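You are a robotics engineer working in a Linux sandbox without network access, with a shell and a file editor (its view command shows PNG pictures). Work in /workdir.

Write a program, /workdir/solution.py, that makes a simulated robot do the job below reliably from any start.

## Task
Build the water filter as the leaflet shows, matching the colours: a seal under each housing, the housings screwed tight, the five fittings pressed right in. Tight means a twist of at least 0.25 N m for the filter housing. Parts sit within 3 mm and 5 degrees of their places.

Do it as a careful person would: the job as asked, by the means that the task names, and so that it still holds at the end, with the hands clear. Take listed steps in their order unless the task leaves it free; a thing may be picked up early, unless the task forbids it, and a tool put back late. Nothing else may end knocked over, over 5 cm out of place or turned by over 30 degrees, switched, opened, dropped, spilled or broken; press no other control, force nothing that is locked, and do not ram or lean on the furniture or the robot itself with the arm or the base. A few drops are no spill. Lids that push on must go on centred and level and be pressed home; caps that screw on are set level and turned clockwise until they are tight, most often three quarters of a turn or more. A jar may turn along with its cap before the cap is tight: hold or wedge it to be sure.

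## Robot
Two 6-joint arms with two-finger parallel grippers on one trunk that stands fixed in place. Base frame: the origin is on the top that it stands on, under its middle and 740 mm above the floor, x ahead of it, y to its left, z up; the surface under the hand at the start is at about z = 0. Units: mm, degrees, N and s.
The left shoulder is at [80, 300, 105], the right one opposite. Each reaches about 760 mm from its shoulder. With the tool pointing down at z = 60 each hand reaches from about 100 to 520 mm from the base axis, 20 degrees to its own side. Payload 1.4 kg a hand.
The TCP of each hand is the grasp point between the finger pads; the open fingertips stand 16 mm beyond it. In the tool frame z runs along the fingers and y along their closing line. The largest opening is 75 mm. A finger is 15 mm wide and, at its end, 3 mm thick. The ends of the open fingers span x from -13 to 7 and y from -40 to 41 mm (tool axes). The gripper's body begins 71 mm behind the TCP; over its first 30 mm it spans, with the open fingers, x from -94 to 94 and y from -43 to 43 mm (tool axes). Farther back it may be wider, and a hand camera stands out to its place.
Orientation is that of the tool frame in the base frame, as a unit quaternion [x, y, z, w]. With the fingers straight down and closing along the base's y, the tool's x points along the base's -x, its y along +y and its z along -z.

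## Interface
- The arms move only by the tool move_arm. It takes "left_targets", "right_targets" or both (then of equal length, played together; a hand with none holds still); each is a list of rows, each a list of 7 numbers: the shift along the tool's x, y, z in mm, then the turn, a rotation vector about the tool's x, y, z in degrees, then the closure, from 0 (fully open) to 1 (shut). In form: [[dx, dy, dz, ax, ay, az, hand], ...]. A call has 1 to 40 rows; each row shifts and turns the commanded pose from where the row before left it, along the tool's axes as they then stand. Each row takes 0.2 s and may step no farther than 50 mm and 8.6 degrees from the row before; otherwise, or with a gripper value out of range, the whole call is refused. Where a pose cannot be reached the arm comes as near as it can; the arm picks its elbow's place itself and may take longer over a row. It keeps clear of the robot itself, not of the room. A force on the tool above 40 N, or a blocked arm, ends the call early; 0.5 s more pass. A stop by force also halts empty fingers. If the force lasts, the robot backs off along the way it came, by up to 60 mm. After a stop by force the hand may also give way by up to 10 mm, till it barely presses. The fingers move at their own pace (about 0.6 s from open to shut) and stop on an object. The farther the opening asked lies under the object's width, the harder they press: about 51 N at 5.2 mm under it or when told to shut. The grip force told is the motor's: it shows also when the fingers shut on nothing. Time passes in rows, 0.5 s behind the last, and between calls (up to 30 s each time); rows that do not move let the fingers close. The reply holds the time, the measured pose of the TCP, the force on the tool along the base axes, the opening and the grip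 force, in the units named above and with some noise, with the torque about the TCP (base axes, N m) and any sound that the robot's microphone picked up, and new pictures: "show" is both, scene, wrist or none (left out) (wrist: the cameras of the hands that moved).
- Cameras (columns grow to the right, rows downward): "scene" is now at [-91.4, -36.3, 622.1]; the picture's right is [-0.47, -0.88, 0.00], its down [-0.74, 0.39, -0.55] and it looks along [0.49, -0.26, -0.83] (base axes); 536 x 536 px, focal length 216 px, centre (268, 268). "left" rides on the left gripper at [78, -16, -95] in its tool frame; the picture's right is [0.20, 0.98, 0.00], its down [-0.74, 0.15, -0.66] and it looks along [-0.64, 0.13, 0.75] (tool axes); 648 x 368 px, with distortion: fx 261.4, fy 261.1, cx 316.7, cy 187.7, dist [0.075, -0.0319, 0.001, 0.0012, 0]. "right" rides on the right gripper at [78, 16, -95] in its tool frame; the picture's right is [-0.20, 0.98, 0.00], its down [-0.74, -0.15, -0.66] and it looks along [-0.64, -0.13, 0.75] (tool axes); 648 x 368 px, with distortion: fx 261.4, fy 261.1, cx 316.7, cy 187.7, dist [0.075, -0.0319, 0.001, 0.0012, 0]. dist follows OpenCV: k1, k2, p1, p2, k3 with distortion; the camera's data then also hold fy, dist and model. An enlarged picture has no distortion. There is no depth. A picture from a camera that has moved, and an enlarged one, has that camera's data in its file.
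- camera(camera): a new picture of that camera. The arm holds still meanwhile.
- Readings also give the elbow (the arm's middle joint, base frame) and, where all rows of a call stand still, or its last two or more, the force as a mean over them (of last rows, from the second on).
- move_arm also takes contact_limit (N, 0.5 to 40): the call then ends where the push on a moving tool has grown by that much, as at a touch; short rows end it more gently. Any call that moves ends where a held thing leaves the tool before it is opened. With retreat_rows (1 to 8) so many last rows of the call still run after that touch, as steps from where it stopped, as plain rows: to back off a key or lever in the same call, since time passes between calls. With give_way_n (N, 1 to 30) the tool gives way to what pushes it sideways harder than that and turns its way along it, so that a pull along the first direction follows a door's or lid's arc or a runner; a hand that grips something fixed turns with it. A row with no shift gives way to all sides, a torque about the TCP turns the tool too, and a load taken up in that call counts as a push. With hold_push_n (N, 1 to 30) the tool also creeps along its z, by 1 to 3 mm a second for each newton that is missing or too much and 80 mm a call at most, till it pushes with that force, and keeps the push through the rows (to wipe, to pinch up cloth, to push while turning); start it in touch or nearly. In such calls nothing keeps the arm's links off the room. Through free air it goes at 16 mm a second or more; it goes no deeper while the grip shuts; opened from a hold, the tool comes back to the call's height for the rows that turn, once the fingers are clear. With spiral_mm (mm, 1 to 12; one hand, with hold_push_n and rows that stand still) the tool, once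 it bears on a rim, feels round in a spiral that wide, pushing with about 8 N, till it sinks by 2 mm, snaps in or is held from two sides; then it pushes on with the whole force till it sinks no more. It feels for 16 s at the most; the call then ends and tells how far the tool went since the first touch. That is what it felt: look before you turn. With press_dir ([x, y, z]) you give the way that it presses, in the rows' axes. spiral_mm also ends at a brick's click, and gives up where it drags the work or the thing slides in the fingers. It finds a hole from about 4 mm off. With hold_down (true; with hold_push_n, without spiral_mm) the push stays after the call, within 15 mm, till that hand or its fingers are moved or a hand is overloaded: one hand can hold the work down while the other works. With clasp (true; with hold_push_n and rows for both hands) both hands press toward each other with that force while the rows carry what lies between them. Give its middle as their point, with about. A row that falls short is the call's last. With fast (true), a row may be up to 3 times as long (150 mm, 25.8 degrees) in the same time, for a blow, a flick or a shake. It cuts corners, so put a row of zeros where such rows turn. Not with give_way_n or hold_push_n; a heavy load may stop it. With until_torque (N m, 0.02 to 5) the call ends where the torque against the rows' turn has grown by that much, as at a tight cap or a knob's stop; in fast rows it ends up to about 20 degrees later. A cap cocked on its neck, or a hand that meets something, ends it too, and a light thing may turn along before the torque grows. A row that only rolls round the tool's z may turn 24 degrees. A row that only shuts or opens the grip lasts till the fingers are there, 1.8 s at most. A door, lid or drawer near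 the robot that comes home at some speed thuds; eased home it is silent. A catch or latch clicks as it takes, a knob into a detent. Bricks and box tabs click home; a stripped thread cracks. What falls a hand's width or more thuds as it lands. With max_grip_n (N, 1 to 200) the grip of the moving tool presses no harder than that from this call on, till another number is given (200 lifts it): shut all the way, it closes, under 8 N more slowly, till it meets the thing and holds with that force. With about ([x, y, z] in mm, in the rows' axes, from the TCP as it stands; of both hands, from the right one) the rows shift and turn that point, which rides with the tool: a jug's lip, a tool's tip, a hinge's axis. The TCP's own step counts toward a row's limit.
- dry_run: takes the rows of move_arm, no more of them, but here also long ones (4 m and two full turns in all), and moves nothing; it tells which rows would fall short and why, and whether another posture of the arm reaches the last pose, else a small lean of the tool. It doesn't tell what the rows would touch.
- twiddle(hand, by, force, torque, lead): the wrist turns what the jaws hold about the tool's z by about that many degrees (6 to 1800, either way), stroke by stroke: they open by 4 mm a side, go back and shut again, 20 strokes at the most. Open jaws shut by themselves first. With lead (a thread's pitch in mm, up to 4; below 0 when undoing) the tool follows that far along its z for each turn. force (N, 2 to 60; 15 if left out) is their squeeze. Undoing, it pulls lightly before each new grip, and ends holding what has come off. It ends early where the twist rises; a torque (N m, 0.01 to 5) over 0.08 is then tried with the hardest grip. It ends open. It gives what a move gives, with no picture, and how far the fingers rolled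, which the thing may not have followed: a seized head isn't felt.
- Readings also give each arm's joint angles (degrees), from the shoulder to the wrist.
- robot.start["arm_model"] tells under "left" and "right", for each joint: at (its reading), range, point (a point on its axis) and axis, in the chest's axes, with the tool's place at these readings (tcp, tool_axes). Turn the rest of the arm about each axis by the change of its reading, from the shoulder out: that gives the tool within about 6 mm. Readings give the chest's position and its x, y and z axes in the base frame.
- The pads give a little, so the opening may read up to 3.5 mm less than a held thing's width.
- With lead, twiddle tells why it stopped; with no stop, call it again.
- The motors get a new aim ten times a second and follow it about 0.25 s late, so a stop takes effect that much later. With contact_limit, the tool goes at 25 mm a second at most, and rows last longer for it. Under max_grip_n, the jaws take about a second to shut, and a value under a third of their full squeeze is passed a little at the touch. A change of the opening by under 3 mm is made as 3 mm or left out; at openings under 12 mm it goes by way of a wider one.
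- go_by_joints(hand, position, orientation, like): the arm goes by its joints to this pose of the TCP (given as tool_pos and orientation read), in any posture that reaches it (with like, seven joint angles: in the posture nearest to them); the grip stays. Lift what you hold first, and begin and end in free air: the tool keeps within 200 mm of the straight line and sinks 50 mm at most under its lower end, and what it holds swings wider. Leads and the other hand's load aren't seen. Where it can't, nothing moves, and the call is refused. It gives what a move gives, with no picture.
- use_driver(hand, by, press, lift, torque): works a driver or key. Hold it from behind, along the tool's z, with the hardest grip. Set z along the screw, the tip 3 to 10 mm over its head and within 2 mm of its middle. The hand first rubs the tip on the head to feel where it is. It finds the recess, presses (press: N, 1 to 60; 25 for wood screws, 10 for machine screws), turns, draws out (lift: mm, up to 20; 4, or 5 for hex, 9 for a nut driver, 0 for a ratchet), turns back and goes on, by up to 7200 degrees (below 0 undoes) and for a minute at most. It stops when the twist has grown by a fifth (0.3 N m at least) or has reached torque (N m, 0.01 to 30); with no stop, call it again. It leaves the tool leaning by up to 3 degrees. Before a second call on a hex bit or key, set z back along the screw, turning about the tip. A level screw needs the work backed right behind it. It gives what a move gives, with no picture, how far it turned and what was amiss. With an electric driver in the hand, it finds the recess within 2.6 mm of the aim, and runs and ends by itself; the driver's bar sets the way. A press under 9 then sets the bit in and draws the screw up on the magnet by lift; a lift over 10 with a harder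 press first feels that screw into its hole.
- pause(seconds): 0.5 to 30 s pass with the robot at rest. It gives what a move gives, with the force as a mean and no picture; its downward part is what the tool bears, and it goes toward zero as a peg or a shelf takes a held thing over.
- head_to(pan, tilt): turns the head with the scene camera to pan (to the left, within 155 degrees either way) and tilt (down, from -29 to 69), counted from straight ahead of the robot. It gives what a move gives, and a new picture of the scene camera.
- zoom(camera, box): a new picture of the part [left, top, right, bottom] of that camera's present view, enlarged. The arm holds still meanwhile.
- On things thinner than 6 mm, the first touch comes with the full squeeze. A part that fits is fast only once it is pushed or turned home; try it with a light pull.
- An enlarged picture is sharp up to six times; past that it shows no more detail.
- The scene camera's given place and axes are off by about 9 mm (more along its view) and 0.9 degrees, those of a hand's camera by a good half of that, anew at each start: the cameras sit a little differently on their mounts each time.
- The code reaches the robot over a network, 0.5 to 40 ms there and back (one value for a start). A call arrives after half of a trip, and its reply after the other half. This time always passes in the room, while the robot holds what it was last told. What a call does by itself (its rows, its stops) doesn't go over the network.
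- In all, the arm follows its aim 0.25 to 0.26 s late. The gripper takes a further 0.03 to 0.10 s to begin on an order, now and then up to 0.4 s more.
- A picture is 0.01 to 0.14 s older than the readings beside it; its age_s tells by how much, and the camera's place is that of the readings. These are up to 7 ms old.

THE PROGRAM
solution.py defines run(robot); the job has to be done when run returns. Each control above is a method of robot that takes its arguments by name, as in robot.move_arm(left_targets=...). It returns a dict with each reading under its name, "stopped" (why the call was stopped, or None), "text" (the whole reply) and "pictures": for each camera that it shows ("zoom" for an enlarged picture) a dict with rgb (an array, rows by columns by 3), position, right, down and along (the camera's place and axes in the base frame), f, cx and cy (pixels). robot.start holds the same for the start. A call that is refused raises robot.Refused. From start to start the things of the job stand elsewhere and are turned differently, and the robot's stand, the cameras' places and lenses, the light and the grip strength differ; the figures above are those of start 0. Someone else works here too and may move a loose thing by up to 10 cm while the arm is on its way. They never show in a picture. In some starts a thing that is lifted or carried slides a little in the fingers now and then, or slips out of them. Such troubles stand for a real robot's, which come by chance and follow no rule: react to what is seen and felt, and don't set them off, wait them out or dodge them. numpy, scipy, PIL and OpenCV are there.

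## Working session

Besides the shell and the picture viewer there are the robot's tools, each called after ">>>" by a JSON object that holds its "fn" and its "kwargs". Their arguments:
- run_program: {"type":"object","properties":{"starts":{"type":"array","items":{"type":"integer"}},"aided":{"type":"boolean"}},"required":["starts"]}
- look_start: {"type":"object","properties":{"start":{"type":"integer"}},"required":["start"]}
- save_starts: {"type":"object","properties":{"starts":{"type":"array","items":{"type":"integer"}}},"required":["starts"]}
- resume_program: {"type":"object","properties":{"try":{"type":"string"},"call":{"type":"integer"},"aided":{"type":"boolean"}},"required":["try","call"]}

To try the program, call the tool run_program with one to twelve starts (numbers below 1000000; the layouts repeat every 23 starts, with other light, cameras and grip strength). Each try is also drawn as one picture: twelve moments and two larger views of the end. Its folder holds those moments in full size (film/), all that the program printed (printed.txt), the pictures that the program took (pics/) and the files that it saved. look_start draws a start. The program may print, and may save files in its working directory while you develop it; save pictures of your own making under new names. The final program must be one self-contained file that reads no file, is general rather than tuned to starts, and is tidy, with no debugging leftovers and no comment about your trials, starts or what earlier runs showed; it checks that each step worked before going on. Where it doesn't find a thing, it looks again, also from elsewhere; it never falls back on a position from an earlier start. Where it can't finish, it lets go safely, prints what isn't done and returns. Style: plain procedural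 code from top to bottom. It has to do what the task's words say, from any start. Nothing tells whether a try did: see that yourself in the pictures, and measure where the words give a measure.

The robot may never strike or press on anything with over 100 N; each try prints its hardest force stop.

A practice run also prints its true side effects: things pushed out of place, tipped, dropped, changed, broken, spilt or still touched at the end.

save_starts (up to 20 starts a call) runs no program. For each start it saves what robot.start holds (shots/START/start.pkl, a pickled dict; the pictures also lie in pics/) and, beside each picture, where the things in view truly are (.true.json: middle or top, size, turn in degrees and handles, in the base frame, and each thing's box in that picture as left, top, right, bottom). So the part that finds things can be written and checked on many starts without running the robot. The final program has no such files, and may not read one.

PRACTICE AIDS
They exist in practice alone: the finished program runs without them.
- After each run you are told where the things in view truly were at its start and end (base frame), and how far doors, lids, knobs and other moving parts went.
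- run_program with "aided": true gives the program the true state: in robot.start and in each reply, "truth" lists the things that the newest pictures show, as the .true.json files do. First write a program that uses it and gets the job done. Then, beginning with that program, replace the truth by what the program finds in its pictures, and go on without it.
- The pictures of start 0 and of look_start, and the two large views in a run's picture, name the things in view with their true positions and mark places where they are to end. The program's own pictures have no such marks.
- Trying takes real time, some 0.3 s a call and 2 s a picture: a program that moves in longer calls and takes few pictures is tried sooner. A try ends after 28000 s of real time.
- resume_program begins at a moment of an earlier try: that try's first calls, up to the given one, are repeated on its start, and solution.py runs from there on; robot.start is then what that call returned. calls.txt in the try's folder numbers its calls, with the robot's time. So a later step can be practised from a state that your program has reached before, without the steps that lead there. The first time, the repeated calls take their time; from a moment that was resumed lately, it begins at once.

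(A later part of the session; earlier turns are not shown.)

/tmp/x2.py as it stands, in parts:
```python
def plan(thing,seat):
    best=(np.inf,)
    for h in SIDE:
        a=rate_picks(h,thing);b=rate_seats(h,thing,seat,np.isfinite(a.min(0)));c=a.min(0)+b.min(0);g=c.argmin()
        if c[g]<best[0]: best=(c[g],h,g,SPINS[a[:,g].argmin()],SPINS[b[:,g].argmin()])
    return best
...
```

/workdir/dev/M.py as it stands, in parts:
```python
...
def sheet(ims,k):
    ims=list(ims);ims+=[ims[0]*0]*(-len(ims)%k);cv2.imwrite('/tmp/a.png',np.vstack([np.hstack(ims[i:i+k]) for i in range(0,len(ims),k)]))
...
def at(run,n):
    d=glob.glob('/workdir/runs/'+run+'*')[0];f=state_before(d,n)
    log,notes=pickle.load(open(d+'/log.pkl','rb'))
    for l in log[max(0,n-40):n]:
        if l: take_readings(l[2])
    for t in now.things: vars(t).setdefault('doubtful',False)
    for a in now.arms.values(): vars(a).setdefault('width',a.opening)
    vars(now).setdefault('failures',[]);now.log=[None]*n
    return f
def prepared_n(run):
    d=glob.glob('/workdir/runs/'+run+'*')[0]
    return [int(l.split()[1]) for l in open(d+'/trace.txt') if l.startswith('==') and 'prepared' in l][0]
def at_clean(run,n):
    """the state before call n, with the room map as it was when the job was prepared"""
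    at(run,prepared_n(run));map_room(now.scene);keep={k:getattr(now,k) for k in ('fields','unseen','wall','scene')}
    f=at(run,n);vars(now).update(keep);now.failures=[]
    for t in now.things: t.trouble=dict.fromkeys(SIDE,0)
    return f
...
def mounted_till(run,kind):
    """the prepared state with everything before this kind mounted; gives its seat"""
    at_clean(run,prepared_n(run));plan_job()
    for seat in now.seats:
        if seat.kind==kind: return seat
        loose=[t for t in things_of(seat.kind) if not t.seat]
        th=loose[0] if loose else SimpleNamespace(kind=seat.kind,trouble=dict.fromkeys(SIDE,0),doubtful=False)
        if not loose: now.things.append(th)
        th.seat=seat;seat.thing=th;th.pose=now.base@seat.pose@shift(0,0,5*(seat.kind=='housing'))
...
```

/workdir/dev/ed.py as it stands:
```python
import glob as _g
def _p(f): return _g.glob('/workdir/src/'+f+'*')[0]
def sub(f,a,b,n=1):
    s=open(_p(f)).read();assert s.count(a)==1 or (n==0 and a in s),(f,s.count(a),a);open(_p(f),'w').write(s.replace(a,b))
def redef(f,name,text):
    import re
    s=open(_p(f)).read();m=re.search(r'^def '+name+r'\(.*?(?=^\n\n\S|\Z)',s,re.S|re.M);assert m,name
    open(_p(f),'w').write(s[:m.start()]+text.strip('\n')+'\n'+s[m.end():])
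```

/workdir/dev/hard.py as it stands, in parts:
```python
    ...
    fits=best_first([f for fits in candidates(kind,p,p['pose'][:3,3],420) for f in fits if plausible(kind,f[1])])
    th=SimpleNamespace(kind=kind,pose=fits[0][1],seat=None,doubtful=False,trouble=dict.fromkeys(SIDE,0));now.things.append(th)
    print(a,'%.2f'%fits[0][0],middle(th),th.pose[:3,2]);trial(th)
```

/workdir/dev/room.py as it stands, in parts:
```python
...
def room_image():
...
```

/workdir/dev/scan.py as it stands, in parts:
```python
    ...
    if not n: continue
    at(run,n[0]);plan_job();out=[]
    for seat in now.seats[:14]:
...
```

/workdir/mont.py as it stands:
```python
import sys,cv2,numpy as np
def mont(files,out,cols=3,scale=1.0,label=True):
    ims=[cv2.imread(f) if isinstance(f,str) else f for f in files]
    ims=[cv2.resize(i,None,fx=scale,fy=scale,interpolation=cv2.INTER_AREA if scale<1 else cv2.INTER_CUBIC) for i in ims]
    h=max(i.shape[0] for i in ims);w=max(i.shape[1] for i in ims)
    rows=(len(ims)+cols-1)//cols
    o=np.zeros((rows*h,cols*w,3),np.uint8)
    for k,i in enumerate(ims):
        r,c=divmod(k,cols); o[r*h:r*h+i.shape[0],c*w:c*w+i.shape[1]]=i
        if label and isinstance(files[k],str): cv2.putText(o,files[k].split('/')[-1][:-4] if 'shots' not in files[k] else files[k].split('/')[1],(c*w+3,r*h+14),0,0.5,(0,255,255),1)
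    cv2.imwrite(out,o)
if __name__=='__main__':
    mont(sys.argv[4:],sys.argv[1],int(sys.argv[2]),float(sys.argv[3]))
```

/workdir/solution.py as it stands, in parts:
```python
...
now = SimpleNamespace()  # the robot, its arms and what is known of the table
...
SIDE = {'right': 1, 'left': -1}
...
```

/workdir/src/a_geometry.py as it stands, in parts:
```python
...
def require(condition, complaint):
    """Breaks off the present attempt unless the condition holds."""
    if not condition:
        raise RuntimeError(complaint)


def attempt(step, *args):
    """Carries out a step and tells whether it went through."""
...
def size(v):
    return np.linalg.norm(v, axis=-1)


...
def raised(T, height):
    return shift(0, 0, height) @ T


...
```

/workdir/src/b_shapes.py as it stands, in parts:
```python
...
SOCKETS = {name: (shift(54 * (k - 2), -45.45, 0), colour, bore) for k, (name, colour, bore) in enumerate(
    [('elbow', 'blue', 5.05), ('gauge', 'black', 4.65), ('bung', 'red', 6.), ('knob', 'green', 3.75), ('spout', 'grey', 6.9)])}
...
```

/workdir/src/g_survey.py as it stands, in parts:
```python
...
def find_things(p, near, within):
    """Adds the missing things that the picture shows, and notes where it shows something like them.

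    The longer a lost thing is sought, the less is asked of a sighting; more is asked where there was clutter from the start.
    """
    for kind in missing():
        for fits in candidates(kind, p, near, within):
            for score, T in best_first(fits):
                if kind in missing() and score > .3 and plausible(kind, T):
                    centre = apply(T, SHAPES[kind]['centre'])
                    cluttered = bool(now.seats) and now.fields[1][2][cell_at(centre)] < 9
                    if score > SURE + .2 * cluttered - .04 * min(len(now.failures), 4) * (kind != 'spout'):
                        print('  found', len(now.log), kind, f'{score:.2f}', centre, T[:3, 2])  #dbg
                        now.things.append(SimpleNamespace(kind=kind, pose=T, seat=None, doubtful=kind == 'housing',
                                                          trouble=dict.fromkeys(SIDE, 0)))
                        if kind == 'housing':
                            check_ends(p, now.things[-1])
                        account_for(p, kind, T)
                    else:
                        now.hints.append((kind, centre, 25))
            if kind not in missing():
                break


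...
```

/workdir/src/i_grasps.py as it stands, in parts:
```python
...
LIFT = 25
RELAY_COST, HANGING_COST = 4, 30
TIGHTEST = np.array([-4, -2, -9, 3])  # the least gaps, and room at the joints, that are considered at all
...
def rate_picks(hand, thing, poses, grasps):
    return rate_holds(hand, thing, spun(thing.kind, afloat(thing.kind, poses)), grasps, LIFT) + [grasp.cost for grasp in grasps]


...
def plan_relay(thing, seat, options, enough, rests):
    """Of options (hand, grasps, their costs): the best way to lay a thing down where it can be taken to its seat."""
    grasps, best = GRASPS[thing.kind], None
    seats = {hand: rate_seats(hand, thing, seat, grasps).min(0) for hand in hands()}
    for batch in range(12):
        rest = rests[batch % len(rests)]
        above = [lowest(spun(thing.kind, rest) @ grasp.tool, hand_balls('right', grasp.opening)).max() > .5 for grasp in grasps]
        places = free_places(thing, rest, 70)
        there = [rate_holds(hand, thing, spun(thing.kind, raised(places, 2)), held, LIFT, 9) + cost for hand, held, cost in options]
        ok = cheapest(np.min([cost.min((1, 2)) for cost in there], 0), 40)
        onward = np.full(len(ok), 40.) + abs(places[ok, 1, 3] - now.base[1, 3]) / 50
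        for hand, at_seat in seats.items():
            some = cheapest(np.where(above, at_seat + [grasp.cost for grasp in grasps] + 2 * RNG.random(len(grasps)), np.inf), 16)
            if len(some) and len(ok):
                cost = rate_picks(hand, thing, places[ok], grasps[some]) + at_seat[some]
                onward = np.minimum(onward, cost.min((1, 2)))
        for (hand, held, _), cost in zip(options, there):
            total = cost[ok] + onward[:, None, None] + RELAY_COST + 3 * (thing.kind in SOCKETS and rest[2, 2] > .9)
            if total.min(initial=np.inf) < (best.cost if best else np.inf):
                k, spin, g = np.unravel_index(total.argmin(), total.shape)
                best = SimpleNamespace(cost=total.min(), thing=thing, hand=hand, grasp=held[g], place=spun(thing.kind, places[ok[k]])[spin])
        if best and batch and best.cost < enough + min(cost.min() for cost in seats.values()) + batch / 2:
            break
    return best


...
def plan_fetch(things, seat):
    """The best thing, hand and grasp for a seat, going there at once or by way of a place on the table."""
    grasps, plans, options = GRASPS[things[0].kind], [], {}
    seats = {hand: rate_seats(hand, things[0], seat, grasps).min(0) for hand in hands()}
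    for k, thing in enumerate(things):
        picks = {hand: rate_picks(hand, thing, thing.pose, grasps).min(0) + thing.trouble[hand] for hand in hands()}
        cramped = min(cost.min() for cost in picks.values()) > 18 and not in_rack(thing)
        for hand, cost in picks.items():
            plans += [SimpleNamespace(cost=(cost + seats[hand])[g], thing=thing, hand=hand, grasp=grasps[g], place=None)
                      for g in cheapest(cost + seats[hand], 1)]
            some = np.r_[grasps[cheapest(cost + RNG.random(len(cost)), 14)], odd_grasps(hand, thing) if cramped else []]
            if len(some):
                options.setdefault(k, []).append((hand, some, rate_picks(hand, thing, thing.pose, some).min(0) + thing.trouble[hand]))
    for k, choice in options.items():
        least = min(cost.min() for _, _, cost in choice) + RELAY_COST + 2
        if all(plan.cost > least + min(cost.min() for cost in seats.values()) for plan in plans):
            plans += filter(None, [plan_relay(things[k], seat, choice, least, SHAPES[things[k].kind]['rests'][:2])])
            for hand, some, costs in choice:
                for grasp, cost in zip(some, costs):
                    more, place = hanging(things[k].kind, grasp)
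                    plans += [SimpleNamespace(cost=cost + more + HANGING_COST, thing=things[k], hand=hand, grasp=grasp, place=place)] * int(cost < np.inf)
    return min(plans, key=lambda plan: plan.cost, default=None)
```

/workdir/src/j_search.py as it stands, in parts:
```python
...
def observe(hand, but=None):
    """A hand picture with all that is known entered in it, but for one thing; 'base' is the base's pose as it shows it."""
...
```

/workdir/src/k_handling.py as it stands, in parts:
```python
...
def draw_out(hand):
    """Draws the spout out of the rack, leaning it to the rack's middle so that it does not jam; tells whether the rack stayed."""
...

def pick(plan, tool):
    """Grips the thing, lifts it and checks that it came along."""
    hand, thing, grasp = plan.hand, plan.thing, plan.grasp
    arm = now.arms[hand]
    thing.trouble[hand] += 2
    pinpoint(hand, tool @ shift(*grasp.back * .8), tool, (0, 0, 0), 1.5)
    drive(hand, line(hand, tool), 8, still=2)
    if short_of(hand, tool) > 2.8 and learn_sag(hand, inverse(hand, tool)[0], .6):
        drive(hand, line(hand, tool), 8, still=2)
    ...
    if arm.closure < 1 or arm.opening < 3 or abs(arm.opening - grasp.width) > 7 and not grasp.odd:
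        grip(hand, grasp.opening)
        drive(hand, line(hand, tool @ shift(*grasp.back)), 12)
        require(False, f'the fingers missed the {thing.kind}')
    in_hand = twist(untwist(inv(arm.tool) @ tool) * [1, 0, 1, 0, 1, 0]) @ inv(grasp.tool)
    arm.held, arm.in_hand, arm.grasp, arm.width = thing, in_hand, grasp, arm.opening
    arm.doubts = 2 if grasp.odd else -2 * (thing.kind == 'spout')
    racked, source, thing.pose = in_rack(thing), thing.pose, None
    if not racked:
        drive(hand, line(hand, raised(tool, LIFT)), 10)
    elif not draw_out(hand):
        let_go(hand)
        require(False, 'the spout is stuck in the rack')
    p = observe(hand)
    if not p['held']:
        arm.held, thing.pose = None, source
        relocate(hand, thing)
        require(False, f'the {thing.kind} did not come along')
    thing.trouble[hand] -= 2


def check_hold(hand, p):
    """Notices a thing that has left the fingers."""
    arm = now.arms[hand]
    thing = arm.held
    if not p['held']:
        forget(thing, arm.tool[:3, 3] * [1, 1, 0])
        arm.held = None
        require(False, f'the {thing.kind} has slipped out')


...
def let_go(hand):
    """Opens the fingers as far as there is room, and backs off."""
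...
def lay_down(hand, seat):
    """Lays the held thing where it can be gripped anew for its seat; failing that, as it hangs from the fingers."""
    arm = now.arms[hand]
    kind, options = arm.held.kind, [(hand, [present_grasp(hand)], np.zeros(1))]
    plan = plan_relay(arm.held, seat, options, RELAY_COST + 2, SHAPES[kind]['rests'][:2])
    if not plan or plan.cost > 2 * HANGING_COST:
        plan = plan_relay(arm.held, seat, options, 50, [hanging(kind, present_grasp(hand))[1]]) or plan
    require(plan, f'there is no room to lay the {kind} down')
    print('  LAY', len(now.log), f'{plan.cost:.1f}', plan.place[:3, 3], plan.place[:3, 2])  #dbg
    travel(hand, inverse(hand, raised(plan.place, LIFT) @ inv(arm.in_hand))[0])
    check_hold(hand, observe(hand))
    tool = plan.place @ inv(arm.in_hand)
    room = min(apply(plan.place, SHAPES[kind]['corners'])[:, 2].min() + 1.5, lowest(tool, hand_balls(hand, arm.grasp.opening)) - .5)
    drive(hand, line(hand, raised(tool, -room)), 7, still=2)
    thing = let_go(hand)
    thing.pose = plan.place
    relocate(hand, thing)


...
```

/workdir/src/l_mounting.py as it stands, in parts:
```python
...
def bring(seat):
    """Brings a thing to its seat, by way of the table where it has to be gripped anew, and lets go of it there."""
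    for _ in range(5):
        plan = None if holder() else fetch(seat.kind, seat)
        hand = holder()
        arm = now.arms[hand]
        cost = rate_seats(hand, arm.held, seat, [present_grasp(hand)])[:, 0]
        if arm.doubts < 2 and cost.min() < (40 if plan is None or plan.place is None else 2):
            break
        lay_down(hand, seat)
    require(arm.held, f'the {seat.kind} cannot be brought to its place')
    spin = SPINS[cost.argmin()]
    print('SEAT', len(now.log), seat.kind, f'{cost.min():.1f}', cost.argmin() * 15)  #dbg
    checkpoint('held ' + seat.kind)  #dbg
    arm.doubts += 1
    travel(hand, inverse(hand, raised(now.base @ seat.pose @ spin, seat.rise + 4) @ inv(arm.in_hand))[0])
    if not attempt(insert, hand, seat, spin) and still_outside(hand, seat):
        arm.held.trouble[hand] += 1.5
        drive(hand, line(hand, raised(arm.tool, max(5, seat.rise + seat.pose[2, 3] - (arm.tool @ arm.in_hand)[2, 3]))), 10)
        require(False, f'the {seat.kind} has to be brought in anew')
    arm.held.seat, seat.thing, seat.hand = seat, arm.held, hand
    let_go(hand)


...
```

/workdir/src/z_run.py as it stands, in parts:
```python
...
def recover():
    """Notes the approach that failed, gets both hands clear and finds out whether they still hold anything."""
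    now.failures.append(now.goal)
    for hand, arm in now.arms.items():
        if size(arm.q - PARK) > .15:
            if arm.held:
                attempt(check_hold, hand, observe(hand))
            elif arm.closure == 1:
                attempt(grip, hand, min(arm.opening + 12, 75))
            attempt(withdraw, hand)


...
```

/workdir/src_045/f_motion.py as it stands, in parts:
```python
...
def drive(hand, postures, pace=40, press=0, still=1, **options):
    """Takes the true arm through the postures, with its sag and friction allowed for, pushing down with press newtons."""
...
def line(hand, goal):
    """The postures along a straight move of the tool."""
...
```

```bash
cd /workdir && cat > /tmp/e.py <<'E'
exec(open('/workdir/dev/ed.py').read())
sub('k', """    if not racked:
        drive(hand, line(hand, raised(tool, LIFT)), 10)
    elif not draw_out(hand):
        let_go(hand)
        require(False, 'the spout is stuck in the rack')
    p = observe(hand)
    if not p['held']:
""", """    if not (draw_out(hand) if racked else lift(hand, tool)):
        let_go(hand)
        require(False, f'the {thing.kind} is stuck')
    if not observe(hand)['held']:
""")
sub('k', """def pick(plan, tool):""", """def lift(hand, tool):
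    \"\"\"Lifts the gripped thing, and puts it back if something heavy comes with it; tells whether it came alone.\"\"\"
    drive(hand, line(hand, raised(tool, LIFT)), 10)
    alone = now.arms[hand].force[2] > -9
    if not alone:
        drive(hand, line(hand, tool), 8)
    return alone


def pick(plan, tool):""")
sub('k', """def check_hold(hand, p):
    \"\"\"Notices a thing that has left the fingers.\"\"\"
    arm = now.arms[hand]
    thing = arm.held
    if not p['held']:""", """def check_hold(hand):
    \"\"\"Notices a thing that has left the fingers.\"\"\"
    arm = now.arms[hand]
    thing = arm.held
    if not observe(hand)['held']:""")
sub('k', "check_hold(hand, observe(hand))", "check_hold(hand)")
sub('z', "attempt(check_hold, hand, observe(hand))", "attempt(check_hold, hand)")
sub('l', """    if not attempt(insert, hand, seat, spin) and""", """    if arm.opening < arm.width - 3:
        check_hold(hand)
    if not attempt(insert, hand, seat, spin) and""")
sub('k', "    thing.pose = plan.place\n", "    thing.pose, thing.relays = plan.place, thing.relays + 1\n")
sub('g', "trouble=dict.fromkeys(SIDE, 0)))", "relays=0, trouble=dict.fromkeys(SIDE, 0)))")
sub('i', "cost = rate_picks(hand, thing, places[ok], grasps[some]) + at_seat[some]", "cost = rate_picks(hand, thing, places[ok], grasps[some]) + at_seat[some] + thing.trouble[hand]")
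sub('i', """            total = cost[ok] + onward[:, None, None] + RELAY_COST + 3 * (thing.kind in SOCKETS and rest[2, 2] > .9)
""", """            source = now.arms[hand].tool if thing.pose is None else thing.pose
            way = size(places[ok, :2, 3] - source[:2, 3])[:, None, None] / [80 if grasp.odd else 400 for grasp in held]
            total = cost[ok] + onward[:, None, None] + way + RELAY_COST * (1 + thing.relays) + 3 * (thing.kind in SOCKETS and rest[2, 2] > .9)
""")
sub('i', "best.cost < enough + min(", "best.cost < enough + RELAY_COST * thing.relays + min(")
sub('i', "RELAY_COST, HANGING_COST = 4, 30", "RELAY_COST, HANGING_COST = 3.5, 30")
sub('i', "plan.cost > least + min(", "plan.cost > least + RELAY_COST * things[k].relays + min(")
E
python /tmp/e.py; sed -i "s/vars(t).setdefault('doubtful',False)/vars(t).setdefault('doubtful',False);vars(t).setdefault('relays',0)/; s/trouble=dict.fromkeys(SIDE,0),doubtful=False/trouble=dict.fromkeys(SIDE,0),doubtful=False,relays=0/" dev/M.py; sed -i "s/doubtful=False,trouble/doubtful=False,relays=0,trouble/" dev/hard.py; sed -i "s/if l.startswith('==') and 'prepared' in l\]$/if l.startswith('==') and 'prepared' in l]/; s/at(run,n\[0\]);plan_job()/at_clean(run,n[0]);plan_job()/" dev/scan.py
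export OMP_NUM_THREADS=1 OPENBLAS_NUM_THREADS=1; (timeout 570 python dev/scan.py 046_start2{3,4,5,6,7,8} > /tmp/s1.txt 2>&1 &  timeout 570 python dev/scan.py 046_start29 046_start3{0,1,2,3,4} > /tmp/s2.txt 2>&1; wait); cat /tmp/s1.txt /tmp/s2.txt | sed 's/sea [0-9] | //g; s/yel [0-9] | //; s/bla [0-9] | //; s/ora [0-9] | //'
```

```text
046_start23 [ 289. -328.] -89 sea -0 | sea -0 | sea -0 | hou 0 | hou 5r | hou 16r(0+1) | bun 17r(1+1) | gau 12(6+2) | elb 32ro(34+1) | spo 16(1+4) | kno 34ro(inf+9)
046_start24 [ 293. -118.] -91 sea -0 | sea -0 | sea -0 | hou 1 | hou 5r | hou 6r | bun 11(1+1) | gau 63ro(inf+1) | elb 16r(1+1) | spo 13(1+1) | kno 19r(7+1)
046_start25 [ 295. -318.] -91 sea -0 | sea -0 | sea -0 | hou 1 | hou 5r | hou 19r(0+2) | bun 17r(1+1) | gau 24ro(inf+2) | elb 27(18+1) | spo 13(1+2) | kno 38ro(inf+8)
046_start26 [ 276. -170.] -91 sea -0 | sea -0 | sea -0 | hou 0 | hou 6r | hou 6r | bun 34ro(inf+1) | gau 27(23+0) | elb 57ro(inf+1) | spo 11(1+1) | kno 28ro(60+1)
046_start27 [ 278. -108.] 88 sea -0 | sea -0 | sea -0 | hou 5 | hou 4 | hou 13r(0+1) | bun 15r(1+1) | gau 1 | elb 23r(1+1) | spo 22(4+3) | kno 42ro(inf+1)
046_start28 [ 289. -223.] -90 sea -0 | sea -0 | sea -0 | hou 0 | hou 6r | hou 10r(0+1) | bun 28ro(inf+1) | gau 1 | elb 31ro(58+1) | spo 13(1+1) | kno 11r(0+1)
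046_start29 [298. -81.] -91 sea -0 | sea -0 | sea -0 | hou 1 | hou 6r | hou 9r(0+1) | bun 34ro(inf+1) | gau 48ro(inf+0) | elb 12(1+2) | spo 9(1+1) | kno 9r(0+1)
046_start30 [ 289. -122.] -89 sea -0 | hou 1 | hou 6r | hou 8r(0+2) | bun 13r(3+1) | gau 4 | elb 12(1+1) | spo 16(1+1) | kno 30ro(51+1)
046_start31 [ 221. -121.] 102 sea -0 | sea -0 | hou 0 | hou 7r | hou 28r(0+4) | bun 28r(13+1) | gau 8 | elb 44ro(inf+1) | spo 6 | kno 39ro(57+1)
046_start32 [ 284. -164.] -90 sea -0 | sea -0 | sea -0 | hou 2 | hou 6r | hou 6r | bun 12r(1+1) | gau 1 | elb 19r(3+1) | spo 7 | kno 10r(1+1)
046_start33 [ 304. -316.] -92 sea -0 | sea -0 | sea -0 | hou 6r | hou 6r | hou 16r(0+2) | bun 10(1+1) | gau 33ro(inf+2) | elb 43ro(inf+1) | spo 9(1+2) | kno 15r(2+6)
046_start34 [ 273. -117.] 87 sea -0 | sea -0 | sea -0 | hou 0 | hou 4 | hou 6r | bun 16r(1+1) | gau 1 | elb 49ro(inf+1) | spo 8 | kno 29ro(inf+1)
```

```bash
cd /workdir && python dev/picks.py 043 045 | grep -v "0/ 0/ 0.*0/ 0/ 0.*0/ 0/ 0.*0/ 0/ 0"; cat dev/room.py | head -20; export OMP_NUM_THREADS=1 OPENBLAS_NUM_THREADS=1; (timeout 570 python dev/scan.py 045_start3{5,6,7,8,9} 045_start40 > /tmp/s1.txt 2>&1 &  timeout 570 python dev/scan.py 045_start4{1,2,3,4,5} > /tmp/s2.txt 2>&1; wait); cat /tmp/s1.txt /tmp/s2.txt | sed 's/sea -*[0-9] | //g; s/yel [0-9] | //; s/bla [0-9] | //; s/ora [0-9] | //'
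```

```text
std seal        0-:   2/ 3/ 1  10-:   0/ 0/ 0  20-:   0/ 0/ 0  35-:   0/ 0/ 0
std yellow      0-:  65/ 0/ 0  10-:   0/ 0/ 0  20-:   0/ 0/ 0  35-:   0/ 0/ 0
std housing     0-: 116/ 0/ 1  10-:  20/ 1/ 1  20-:   0/ 0/ 0  35-:   3/ 0/ 0
std bung        0-:   9/ 0/ 0  10-:  21/ 3/ 0  20-:   2/ 1/ 0  35-:   1/ 0/ 0
std gauge       0-:  13/ 0/ 0  10-:   4/ 0/ 0  20-:   0/ 0/ 0  35-:   0/ 0/ 0
std elbow       0-:   2/ 0/ 0  10-:  13/ 0/ 0  20-:  18/ 0/ 0  35-:  17/ 0/ 0
std knob        0-:  13/ 0/ 0  10-:   8/ 0/ 0  20-:   0/ 0/ 0  35-:   0/ 0/ 0
std spout       0-:  10/ 0/ 0  10-:   4/ 0/ 0  20-:   0/ 0/ 0  35-:  16/ 0/ 0
odd bung        0-:   0/ 0/ 0  10-:   1/ 1/ 1  20-:   2/ 6/ 0  35-:   0/ 2/ 0
odd gauge       0-:   0/ 0/ 0  10-:   1/ 0/ 0  20-:   1/ 0/ 0  35-:   0/ 0/ 0
odd elbow       0-:   0/ 0/ 0  10-:   3/ 0/ 0  20-:   9/ 0/ 1  35-:  14/ 7/ 0
odd knob        0-:   0/ 0/ 0  10-:   2/ 2/ 0  20-:   5/ 0/ 0  35-:   1/ 8/ 0
# usage: room.py RUN:n ... : the room map from above
exec(open('/workdir/dev/M.py').read())
def room_image():
    im=np.full(CELLS.shape[:2]+(3,),255,np.uint8)
    for (top,lean,f),c in zip(now.fields,((90,90,90),(180,220,255),(90,160,255),(0,60,255))): im[f==0]=c
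    im[CELLS[...,1]<now.wall]=(200,200,200);im[now.unseen>0]=im[now.unseen>0]*.88
    for h,c in ((3,(0,160,0)),(40,(160,0,0)),(100,(160,0,160))):
        im[np.min([distance(s,CELLS+[0,0,h]) for s in obstacles('right')],0)<0]=c
    im=cv2.resize(im[::-1,::-1][:,90:390],None,fx=3,fy=3,interpolation=0)
    for t in now.things:
        if t.pose is not None and not t.seat:
            x,y,_=middle(t);cv2.putText(im,t.kind[:3],(int((796-y)/4*3-270),int((796-x)/4*3)),0,.45,(0,0,0),1)
    return im
if __name__=='__main__':
    ims=[]
    for a in sys.argv[1:]:
        run,n=a.split(':');at(run,int(n));im=room_image();cv2.putText(im,a,(5,20),0,.6,(0,0,255),2);ims.append(im)
    sheet(ims,min(len(ims),2))
045_start35 [ 301. -161.] -95 hou 2 | hou 8r(0+1) | hou 10r(0+1) | bun 12r(1+1) | gau 1 | elb 38ro(inf+1) | spo 7 | kno 16r(1+1)
045_start36 [218. -92.] 178 hou 0 | hou 10r(0+1) | hou 11r(0+4) | bun 22r(10+1) | gau 2 | elb 39ro(inf+1) | spo 6 | kno 30ro(inf+0)
045_start37 [ 297. -121.] -89 hou 2 | hou 7r | hou 9r(1+2) | bun 17r(5+1) | gau 1 | elb 35ro(inf+1) | spo 12(1+1) | kno 12r(1+1)
045_start38 [ 301. -117.] -90 hou 1 | hou 6r | hou 10r(0+2) | bun 2 | gau none | elb 31ro(inf+1) | spo 8(1+1) | kno 8r
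045_start39 [ 303. -110.] -89 hou 5r | hou 11r(0+1) | hou 10r(0+2) | bun 33ro(inf+1) | gau 6 | elb 18r(3+1) | spo 9(1+1) | kno 31ro(inf+1)
045_start40 [ 232. -326.] -92 hou 1 | hou 1 | hou 13r(0+3) | bun 31r(1+7) | gau none | elb 44ro(inf+1) | spo 15(1+2) | kno 23r(1+16)
045_start41 [ 295. -135.] -94 hou 4 | hou 12r(0+1) | hou 10r(0+2) | bun 15r(3+1) | gau 1 | elb 41ro(inf+1) | spo 10(1+1) | kno none
045_start42 [ 188. -149.] 164 hou 1 | hou 8r(0+3) | hou 12r(0+3) | bun 13r(1+1) | gau 35ro(inf+0) | elb 38ro(inf+1) | spo 10(1+4) | kno 11r(1+0)
045_start43 [ 289. -214.] -90 hou 2 | hou 12r(0+1) | hou 10r(0+1) | bun 35ro(inf+1) | gau none | elb 49ro(inf+1) | spo 15(1+1) | kno 37ro(inf+1)
045_start44 [ 279. -207.] -87 hou 0 | hou 7r | hou 5r | bun 11(1+1) | gau 1 | elb 42ro(inf+1) | spo 16(1+2) | kno 12r(1+1)
045_start45 [ 285. -118.] -90 hou 1 | hou 7r | hou 10r(0+2) | bun 9(1+1) | gau 13(10+0) | elb 30ro(41+1) | spo 14(1+1) | kno 27ro(37+1)
```

```bash
cd /workdir && cat > /tmp/r.py <<'E'
import sys;sys.argv=['x'];__name__='x'
exec(open('/workdir/dev/room.py').read())
ims=[]
for run in '046_start24 046_start26 046_start29 046_start33 045_start35 045_start38 045_start42 045_start43'.split():
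    at_clean(run,prepared_n(run));im=room_image()[60:600,280:860].copy();cv2.putText(im,run,(5,20),0,.6,(0,0,255),2);ims.append(cv2.resize(im,None,fx=.85,fy=.85,interpolation=cv2.INTER_AREA))
sheet(ims,4)
E
python /tmp/r.py
```

```text
(no output)
```

View /tmp/a.png

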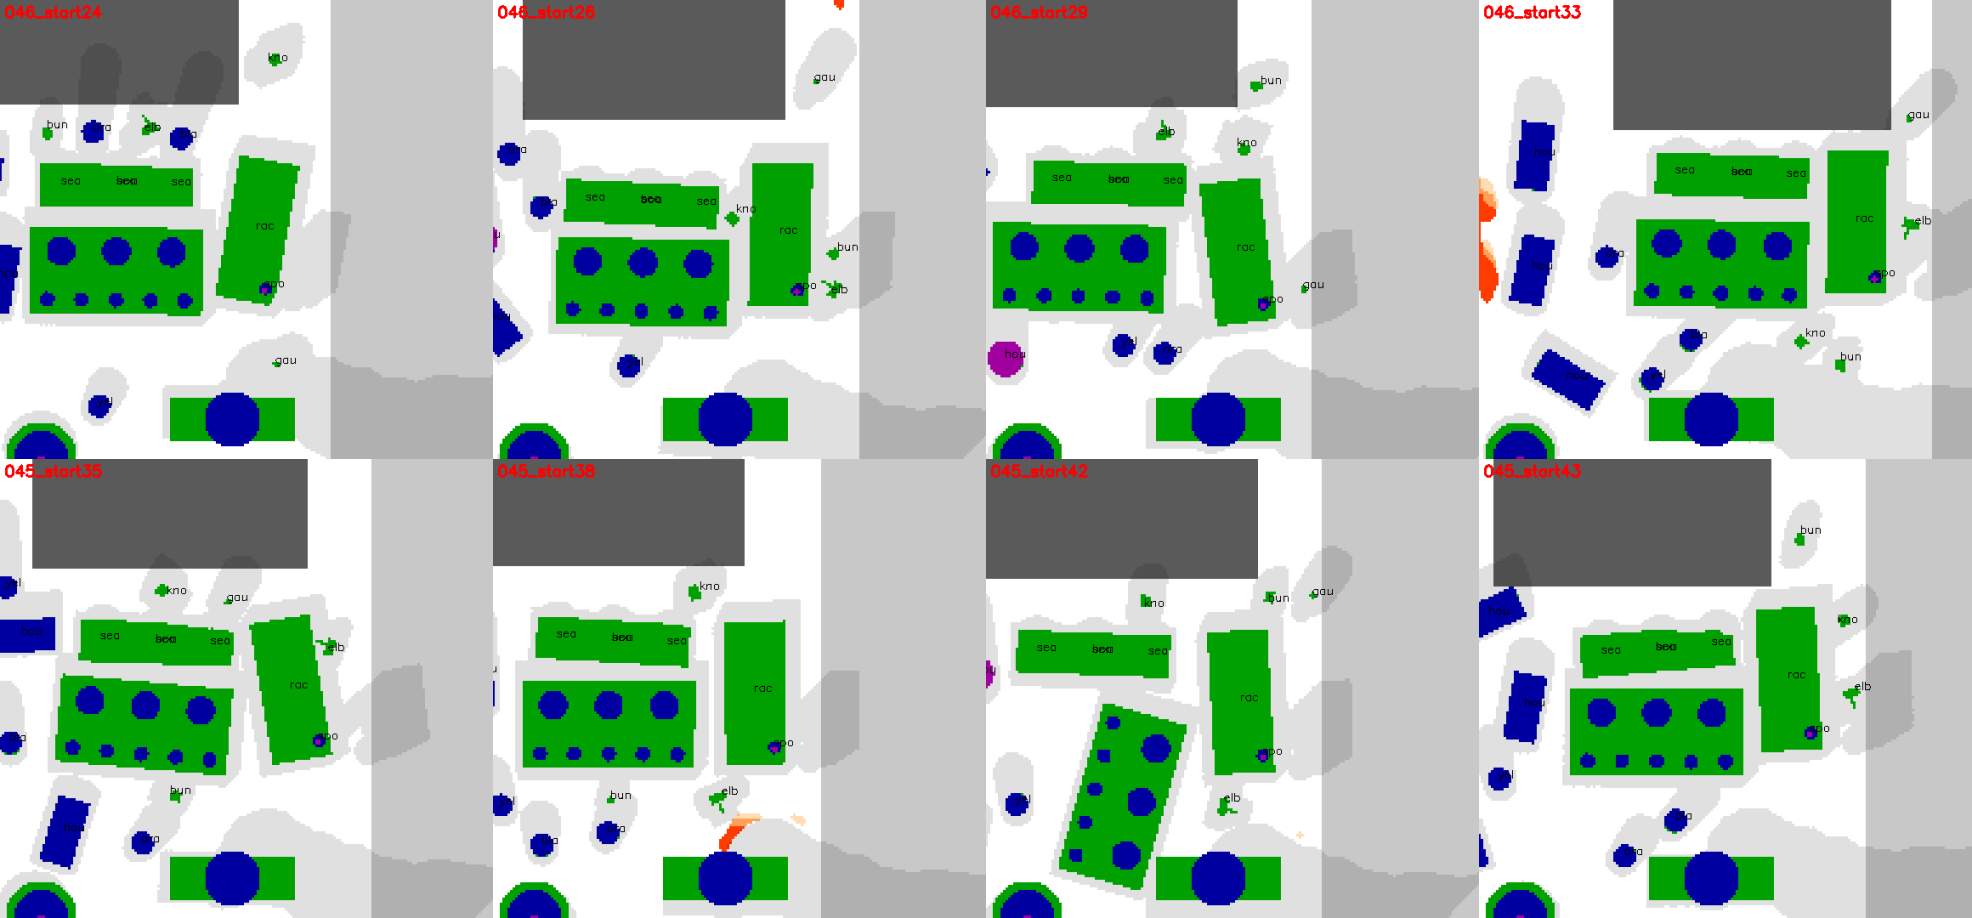

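```bash
cd /workdir && cat > dev/odd.py <<'E'
import glob,re,sys,collections
rows=[]
for d in sorted(sum([glob.glob(f'/workdir/runs/{b}*') for b in sys.argv[1:]],[])):
    L=[re.sub(' +',' ',l).replace('[ ','[').replace(' ]',']') for l in open(d+'/trace.txt').read().split('\n')];plan=None
    for i,l in enumerate(L):
        m=re.match(r'PLAN (\d+) (\w+) ([\d.]+) (\w+) (\[.*?\]).*?(odd)? (\[[^\[]*?\]) (\[[^\[]*?\]) (\[[^\[]*?\])$',l)
        if m: plan=m
        if l.startswith(' seen'): seen=l.split()
        g=re.match(r' grip (\d+) ([\d.]+) ([\d.]+) (\[.*?\])',l)
        if g and plan and 'odd' in plan[0] and plan[2] in ('bung','gauge','elbow','knob'):
            out='ok'
            for l2 in L[i+1:]:
                if l2.startswith(('PLAN','DROP')): break
                if l2.startswith('Setback'):
                    out='MISS' if 'missed' in l2 else 'LEFT' if 'come along' in l2 else 'SLIP' if 'slip' in l2 or 'left the tool' in l2 else 'ok'; break
            rnd=lambda s:' '.join('%d'%round(float(v)) for v in s.strip('[]').split())
            rows.append((plan[2],out,f"{d[-11:-8]}:{d[-2:]}:{g[1]} {plan[2][:3]} {out} c{float(plan[3]):.0f} {plan[4][0]} @{rnd(plan[5])} z{plan[7]} p{rnd(plan[8])} w{float(g[3]):.0f}>{float(g[2]):.0f} d{rnd(g[4])} s{seen[3]}"))
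for r in sorted(rows,key=lambda r:r[:2]): print(r[2])
E
python dev/odd.py 043 045 046 | grep -v "gau\|046.* ok " | cut -c1-120
```

```text
043:28:753 bun MISS c17 r @124 -186 10 z[0.3 1. 0.] p0 -16 14 w33>48 d8 -6 3 s1.05
043:29:907 bun MISS c22 r @580 -366 9 z[0.8 -0. -0.6] p-19 1 32 w19>33 d0 10 -6 s0.85
043:29:940 bun MISS c25 r @586 -375 9 z[0.7 0.7 -0.3] p-20 -15 20 w24>0 d-3 1 -1 s0.67
043:29:959 bun MISS c34 r @688 -413 9 z[0. 1. -0.1] p-5 -22 25 w17>0 d0 0 -1 s0.45
045:43:676 bun MISS c22 r @659 -411 10 z[0.2 -0.5 -0.8] p-1 13 36 w19>0 d-2 4 1 s0.80
045:43:690 bun MISS c27 r @658 -411 10 z[0.2 -0.5 -0.9] p2 13 37 w19>0 d-2 2 1 s0.68
045:43:768 bun MISS c51 r @667 -406 9 z[0.5 -0.4 -0.8] p-15 12 38 w15>0 d-2 0 0 s0.74
045:43:787 bun MISS c28 r @720 -454 10 z[0.4 -0.8 -0.5] p-10 17 27 w23>0 d-3 -1 -3 s0.70
045:43:946 bun MISS c92 r @728 -461 10 z[0. -1. 0.3] p-16 20 23 w0>0 d-1 0 0 s0.73
046:24:252 bun MISS c22 l @437 218 16 z[-0.5 -0.2 0.8] p13 5 -2 w20>0 d3 6 -3 s0.67
046:24:302 bun MISS c40 l @442 305 16 z[0. 0. 1.] p5 0 10 w8>0 d1 0 -3 s0.70
046:29:337 bun MISS c15 l @466 -112 10 z[0.6 -0. -0.8] p-12 2 38 w19>0 d-6 1 0 s0.72
046:31:223 bun MISS c23 l @347 -165 10 z[-0.5 0.8 0.3] p2 -15 10 w32>0 d-1 -3 3 s0.90
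046:34:215 bun MISS c25 r @456 -50 10 z[0.8 -0.6 0.2] p-19 11 14 w22>0 d5 0 -11 s0.84
046:34:227 bun MISS c26 l @456 -52 10 z[0.8 0.6 0.3] p-22 -15 11 w22>0 d5 5 -5 s0.90
046:34:312 bun MISS c16 l @240 457 16 z[-0.1 -0. -1.] p11 1 40 w18>30 d12 0 -13 s0.69
045:36:641 bun SLIP c17 r @394 -402 10 z[1. -0.1 0.1] p-16 2 13 w19>20 d0 0 -1 s0.71
046:34:238 bun SLIP c30 l @453 -56 10 z[0.8 0.5 0.3] p-24 -11 8 w22>22 d0 0 1 s0.98
043:26:585 bun ok c17 r @324 -474 10 z[0.2 0.8 -0.6] p-8 -16 29 w22>17 d-2 -3 -1 s0.80
045:36:662 bun ok c22 l @156 174 10 z[-0.3 0.9 0.1] p7 -15 13 w33>33 d0 0 1 s0.99
045:39:640 bun ok c20 r @290 -428 10 z[0.9 0.4 0.1] p-22 -10 12 w23>23 d1 0 1 s0.98
045:36:750 elb MISS c64 r @318 -408 9 z[-0.4 -0.8 0.5] p35 18 8 w9>0 d0 -2 1 s0.66
045:36:770 elb MISS c86 r @315 -414 8 z[-0.3 -0.7 0.7] p33 18 -4 w12>0 d0 -1 -1 s0.58
045:36:785 elb MISS c97 r @314 -416 8 z[-0.3 -0.7 0.6] p6 16 10 w19>0 d0 0 1 s0.77
045:36:800 elb MISS c136 r @310 -430 8 z[-0.4 -0.5 0.7] p24 12 14 w0>0 d-1 0 0 s0.62
045:36:809 elb MISS c142 r @310 -430 8 z[-0.4 -0.6 0.7] p17 11 14 w0>0 d0 0 2 s0.67
045:36:822 elb MISS c114 r @311 -430 8 z[-0.5 -0.4 0.7] p12 9 6 w12>0 d-1 -3 -4 s0.77
045:36:840 elb MISS c131 r @310 -431 7 z[-0.7 -0.4 0.6] p13 10 8 w12>0 d1 -3 -5 s0.79
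046:24:489 elb MISS c21 r @512 -163 9 z[1. -0.1 0.] p-14 1 19 w12>0 d2 -9 -4 s0.96
046:31:538 elb MISS c23 r @508 -394 9 z[1. -0.1 0.1] p3 0 12 w9>0 d0 -1 0 s0.62
046:31:551 elb MISS c31 r @506 -391 8 z[-0.5 -0.7 0.5] p15 16 -2 w27>0 d0 0 0 s0.51
046:31:570 elb MISS c32 r @507 -398 9 z[0.2 -0.8 0.5] p18 27 -6 w9>0 d0 0 1 s0.48
046:31:595 elb MISS c39 r @504 -399 9 z[-0.8 -0.3 0.6] p16 5 3 w18>0 d0 0 1 s0.60
046:31:609 elb MISS c37 r @511 -390 9 z[0.3 -0.9 0.3] p18 32 -4 w9>0 d0 2 2 s0.54
046:31:622 elb MISS c46 r @503 -396 9 z[-0.7 -0.3 0.6] p11 8 3 w18>0 d0 0 0 s0.68
046:31:642 elb MISS c44 r @502 -400 9 z[0.2 -0.9 0.4] p16 27 -5 w9>0 d1 1 1 s0.61
045:40:804 elb SLIP c32 r @399 -619 9 z[0.1 -0.9 0.3] p21 31 -3 w11>11 d-1 -1 -1 s0.71
046:34:585 elb SLIP c41 r @311 -204 38 z[0.6 -0.7 0.3] p0 18 6 w44>39 d-4 6 1 s0.83
043:23:781 elb ok c26 r @460 -454 9 z[-0.6 0.8 0.1] p5 -21 8 w45>45 d0 -1 0 s0.80
043:25:821 elb ok c21 r @203 -613 9 z[0.8 0. -0.6] p-25 6 36 w32>32 d0 -1 -2 s0.87
043:26:691 elb ok c44 r @256 -468 9 z[-0.5 -0.9 -0.1] p19 25 20 w25>29 d0 1 0 s0.80
043:34:942 elb ok c57 r @389 -416 6 z[-0.2 -0.9 0.2] p28 26 8 w11>12 d0 1 1 s0.70
043:34:994 elb ok c52 r @506 -144 4 z[0.9 0.2 0.3] p-37 0 6 w33>33 d0 1 0 s0.95
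043:34:1018 elb ok c50 r @505 -134 4 z[0.9 0.3 0.3] p-36 -2 4 w34>33 d1 3 -2 s0.91
043:34:1053 elb ok c39 l @506 -143 4 z[0.1 1. -0.1] p2 -20 16 w40>40 d0 0 0 s0.83
043:34:1128 elb ok c50 l @170 193 7 z[0. -1. 0.1] p-2 21 12 w41>40 d0 0 -1 s0.93
043:34:1195 elb ok c49 r @123 -57 10 z[1. 0. -0.2] p-14 -1 13 w17>17 d-1 1 0 s0.80
043:34:1212 elb ok c31 r @153 -29 10 z[1. 0. -0.2] p-14 -1 13 w17>17 d0 0 1 s0.87
043:34:1316 elb ok c49 r @497 -162 4 z[-0. -1. 0.] p-5 21 16 w41>40 d-1 0 2 s0.86
043:34:1377 elb ok c32 l @303 107 6 z[-1. -0.3 -0.1] p32 1 16 w34>33 d0 0 2 s0.90
043:34:1409 elb ok c32 l @196 205 8 z[-0.8 0.5 0.2] p17 -20 8 w38>38 d0 0 0 s0.91
043:34:1527 elb ok c45 l @175 181 8 z[0. -1. 0.1] p-2 21 12 w41>40 d0 0 0 s0.91
043:34:1600 elb ok c44 l @155 223 9 z[-0.9 0.5 -0.] p20 -20 14 w38>38 d-1 1 -1 s1.00
043:34:1711 elb ok c50 l @492 207 5 z[1. 0.2 -0.2] p-30 1 21 w33>33 d1 0 1 s0.95
043:34:1738 elb ok c36 l @520 220 6 z[0. 1. 0.] p-4 -21 13 w41>40 d0 1 1 s0.88
045:35:714 elb ok c23 r @415 -451 9 z[-0.4 0.9 0.2] p18 -23 6 w29>28 d0 -1 -1 s0.74
045:36:859 elb ok c73 r @304 -432 8 z[-0.1 -1. 0.2] p29 28 15 w11>12 d1 -1 0 s0.74
045:38:993 elb ok c46 r @190 -296 9 z[0.7 0.7 -0.2] p-20 -17 18 w27>27 d0 2 0 s0.94
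045:39:745 elb ok c19 r @488 -274 8 z[0.8 -0.5 -0.1] p-19 20 14 w38>28 d-1 -1 0 s0.82
045:41:698 elb ok c28 r @374 -436 9 z[-1. -0.1 0.1] p10 -2 16 w14>16 d0 0 -1 s0.71
045:42:955 elb ok c25 r @180 -314 9 z[0.5 0.9 0.1] p-27 -23 7 w28>28 d1 0 -2 s0.86
045:44:643 elb ok c24 r @476 -529 9 z[0.6 -0.7 0.4] p-4 10 13 w18>9 d-8 -7 -9 s0.73
045:45:672 elb ok c19 r @490 -258 9 z[-0.1 1. -0.] p-4 -20 12 w41>40 d0 0 1 s0.82
045:46:672 elb ok c19 r @457 -456 9 z[-0.6 0.8 0.2] p4 -21 8 w45>46 d0 0 0 s0.78
045:41:970 kno MISS c128 l @240 -418 19 z[1. -0. 0.3] p21 0 32 w0>0 d-3 0 0 s0.85
045:41:1000 kno MISS c131 l @242 -414 21 z[1. 0. 0.3] p16 -1 32 w0>0 d0 1 1 s0.89
045:41:1045 kno MISS c137 l @243 -414 20 z[0.9 -0.4 0.3] p8 5 30 w0>0 d-7 -1 0 s1.00
045:41:1061 kno MISS c142 l @243 -414 20 z[1. 0. 0.1] p39 -1 24 w0>0 d-2 1 0 s0.99
045:41:1083 kno MISS c148 l @242 -417 20 z[1. 0. 0.1] p41 -2 23 w0>0 d0 0 -1 s0.86
045:41:1095 kno MISS c152 l @241 -414 21 z[1. 0.1 0.1] p46 -1 14 w0>0 d-2 -2 0 s0.77
045:41:1129 kno MISS c154 l @243 -416 20 z[0.9 -0. 0.4] p-1 -2 36 w0>0 d-1 0 1 s0.87
045:41:1139 kno MISS c159 l @242 -414 20 z[0.9 -0.2 0.3] p9 2 32 w0>0 d0 -1 0 s1.01
045:45:804 kno MISS c14 r @404 -412 15 z[0.7 -0.4 -0.6] p-14 10 34 w29>0 d-2 1 -3 s0.93
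045:45:819 kno MISS c14 r @376 -421 12 z[-0.8 0.1 -0.6] p11 -2 39 w15>0 d0 -2 -1 s0.78
043:23:944 kno ok c20 r @161 -307 15 z[-0.8 0.5 0.] p18 -14 19 w29>29 d0 -1 1 s0.85
043:25:985 kno ok c20 r @432 -603 12 z[-0.9 -0.5 0.1] p23 13 12 w29>32 d-2 1 0 s0.63
045:36:961 kno ok c16 r @461 -428 13 z[0.4 0.8 -0.4] p-4 -23 35 w22>18 d0 -2 -2 s0.87
045:39:896 kno ok c14 r @462 -422 15 z[0.2 0.9 -0.3] p-21 -23 25 w17>17 d0 -1 0 s0.84
045:41:953 kno ok c30 r @230 -454 12 z[-0.2 0.4 -0.9] p10 -12 43 w29>30 d-1 0 -2 s0.43
045:41:1017 kno ok c135 l @242 -414 20 z[0.9 -0.2 0.4] p3 1 33 w0>0 d-1 0 0 s0.99
045:45:833 kno ok c26 r @384 -404 15 z[0.2 1. 0.] p1 -21 13 w39>39 d1 0 1 s0.87
045:46:860 kno ok c22 r @160 -306 15 z[-0.8 0.5 0.1] p20 -16 17 w29>31 d1 -1 1 s0.97
```

```bash
cd /workdir && python dev/tt.py 046_start31 521 660 elbow 'held|travel|off |measured|turn|push| at |search|drift|review|MISS|STROKE|PLAN|Setback' | cut -c1-120 | head -40; python dev/zoomfit.py 240 046_start31:525,533,545,565,590,603,617,637 2>&1 | tail -3
```

```text
== 521 gave up cpu 578 t 1541
== 521 done gauge cpu 578 t 1541
 seen 524 elbow 0.30 0.81 [509.6 -394.2 8.7] [-10.9 -5.8 -0.1] [-0.8 -0.6 0.]
 seen 526 elbow 0.62 0.88 [508. -393.8 8.8] [-12.5 -5.3 0.] [-0.6 -0.8 0.]
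 seen 530 elbow 0.52 0.85 [508.5 -396.5 8.4] [0.5 -2.7 -0.4] [-0.7 -0.7 0.]
 seen 532 elbow 0.62 0.82 [505.7 -390.6 8.3] [-2.2 3.3 -0.6] [-0.6 -0.8 -0.]
 grip 538 0.0 8.501905 [0.5 -1.1 -0.5] [0.7 0.2 2.2]
 seen 545 elbow 0.37 0.71 [514.8 -374.2 8.7] [9.1 16.4 0.4] [-0.4 -0.9 -0.]
 seen 547 elbow 0.51 0.88 [514.9 -384.5 8.8] [9.1 6. 0.5] [-0.6 -0.8 -0.]
 grip 551 0.0 26.947973 [-0.3 -0.1 0.5] [6.7 1.3 1.4]
   TRUE 551 elbow [ 507 -409   10] yaw 155 tilt 90 z [-1.0, 20.0]
   TRUE 552 elbow [ 510 -410    8] yaw -23 tilt 90 z [-2.0, 19.0]
 seen 558 elbow 0.49 0.87 [508. -399.9 8.7] [-6.9 -15.4 -0.] [-0.3 -0.9 -0.]
 seen 560 elbow 0.69 0.89 [507.1 -398. 8.8] [-7.8 -13.5 0.1] [-0.3 -0.9 -0.]
 seen 564 elbow 0.47 0.82 [503.1 -391.2 8.6] [-4. 6.8 -0.2] [-0.3 -1. 0.]
 seen 566 elbow 0.48 0.87 [502.8 -396.2 8.5] [-4.3 1.8 -0.3] [-0.4 -0.9 0.]
 grip 570 0.0 8.748371 [0. -0.4 1.4] [0.8 -0.1 1.9]
 seen 577 elbow 0.23 0.44 [501.1 -374.8 8.9] [-1.7 21.4 0.4] [0.7 0.7 0.]
 seen 579 elbow 0.57 0.87 [512.8 -385.1 8.8] [10. 11.1 0.3] [-0.2 -1. -0.]
 seen 583 elbow 0.45 0.84 [499.6 -406.2 8.2] [-13.2 -21.1 -0.6] [0.1 1. 0.2]
 seen 585 elbow 0.70 0.90 [503.9 -399. 8.8] [-8.9 -13.9 -0.1] [-0.3 -0.9 -0.]
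 seen 589 elbow 0.36 0.86 [516. -367.4 13.1] [12.1 31.6 4.3] [0.3 -0.9 -0.4]
 seen 591 elbow 0.60 0.87 [511.2 -390.4 8.8] [7.3 8.6 0.] [-0.3 -0.9 -0.]
 grip 595 0.0 17.83573 [0.1 -0.5 0.9] [-1. 0.9 1.5]
 seen 602 elbow 0.35 0.77 [502.5 -396.6 16.3] [-8.7 -6.2 7.5] [-0.8 0.2 0.5]
 seen 604 elbow 0.54 0.86 [502.9 -395.9 8.8] [-8.3 -5.6 0.] [-0.3 -1. 0.]
 grip 609 0.0 9.376661 [0.2 2.1 2.1] [-1.6 0.4 1.]
 seen 616 elbow 0.37 0.81 [516.7 -363.5 13.] [13.7 32.5 4.2] [0.2 -0.9 -0.4]
 seen 618 elbow 0.68 0.85 [502.6 -388.5 8.3] [-0.3 7.4 -0.5] [-0.3 -1. -0.]
 grip 622 0.0 17.717218 [-0.1 -0.4 -0.1] [1.5 1.2 0.6]
   TRUE 622 elbow [ 507 -410    8] yaw -13 tilt 90 z [-2.0, 19.0]
 seen 630 elbow 0.35 0.81 [498.6 -398.6 8.6] [-4. -10.1 0.3] [-0.2 -1. 0.]
 seen 632 elbow 0.69 0.91 [502.3 -399.9 8.8] [-0.3 -11.4 0.5] [-0.3 -1. -0.]
 seen 636 elbow 0.40 0.88 [497.1 -398. 12.6] [-5.2 1.9 3.8] [-0.8 0.3 0.4]
 seen 638 elbow 0.61 0.80 [498.4 -397.3 8.7] [-3.9 2.6 -0.1] [-0.3 -0.9 -0.]
 grip 642 0.0 8.795507 [1.2 1.1 1.4] [0. 0.2 0.8]
== 645 gave up cpu 676 t 1846
== 645 done elbow cpu 676 t 1846
```

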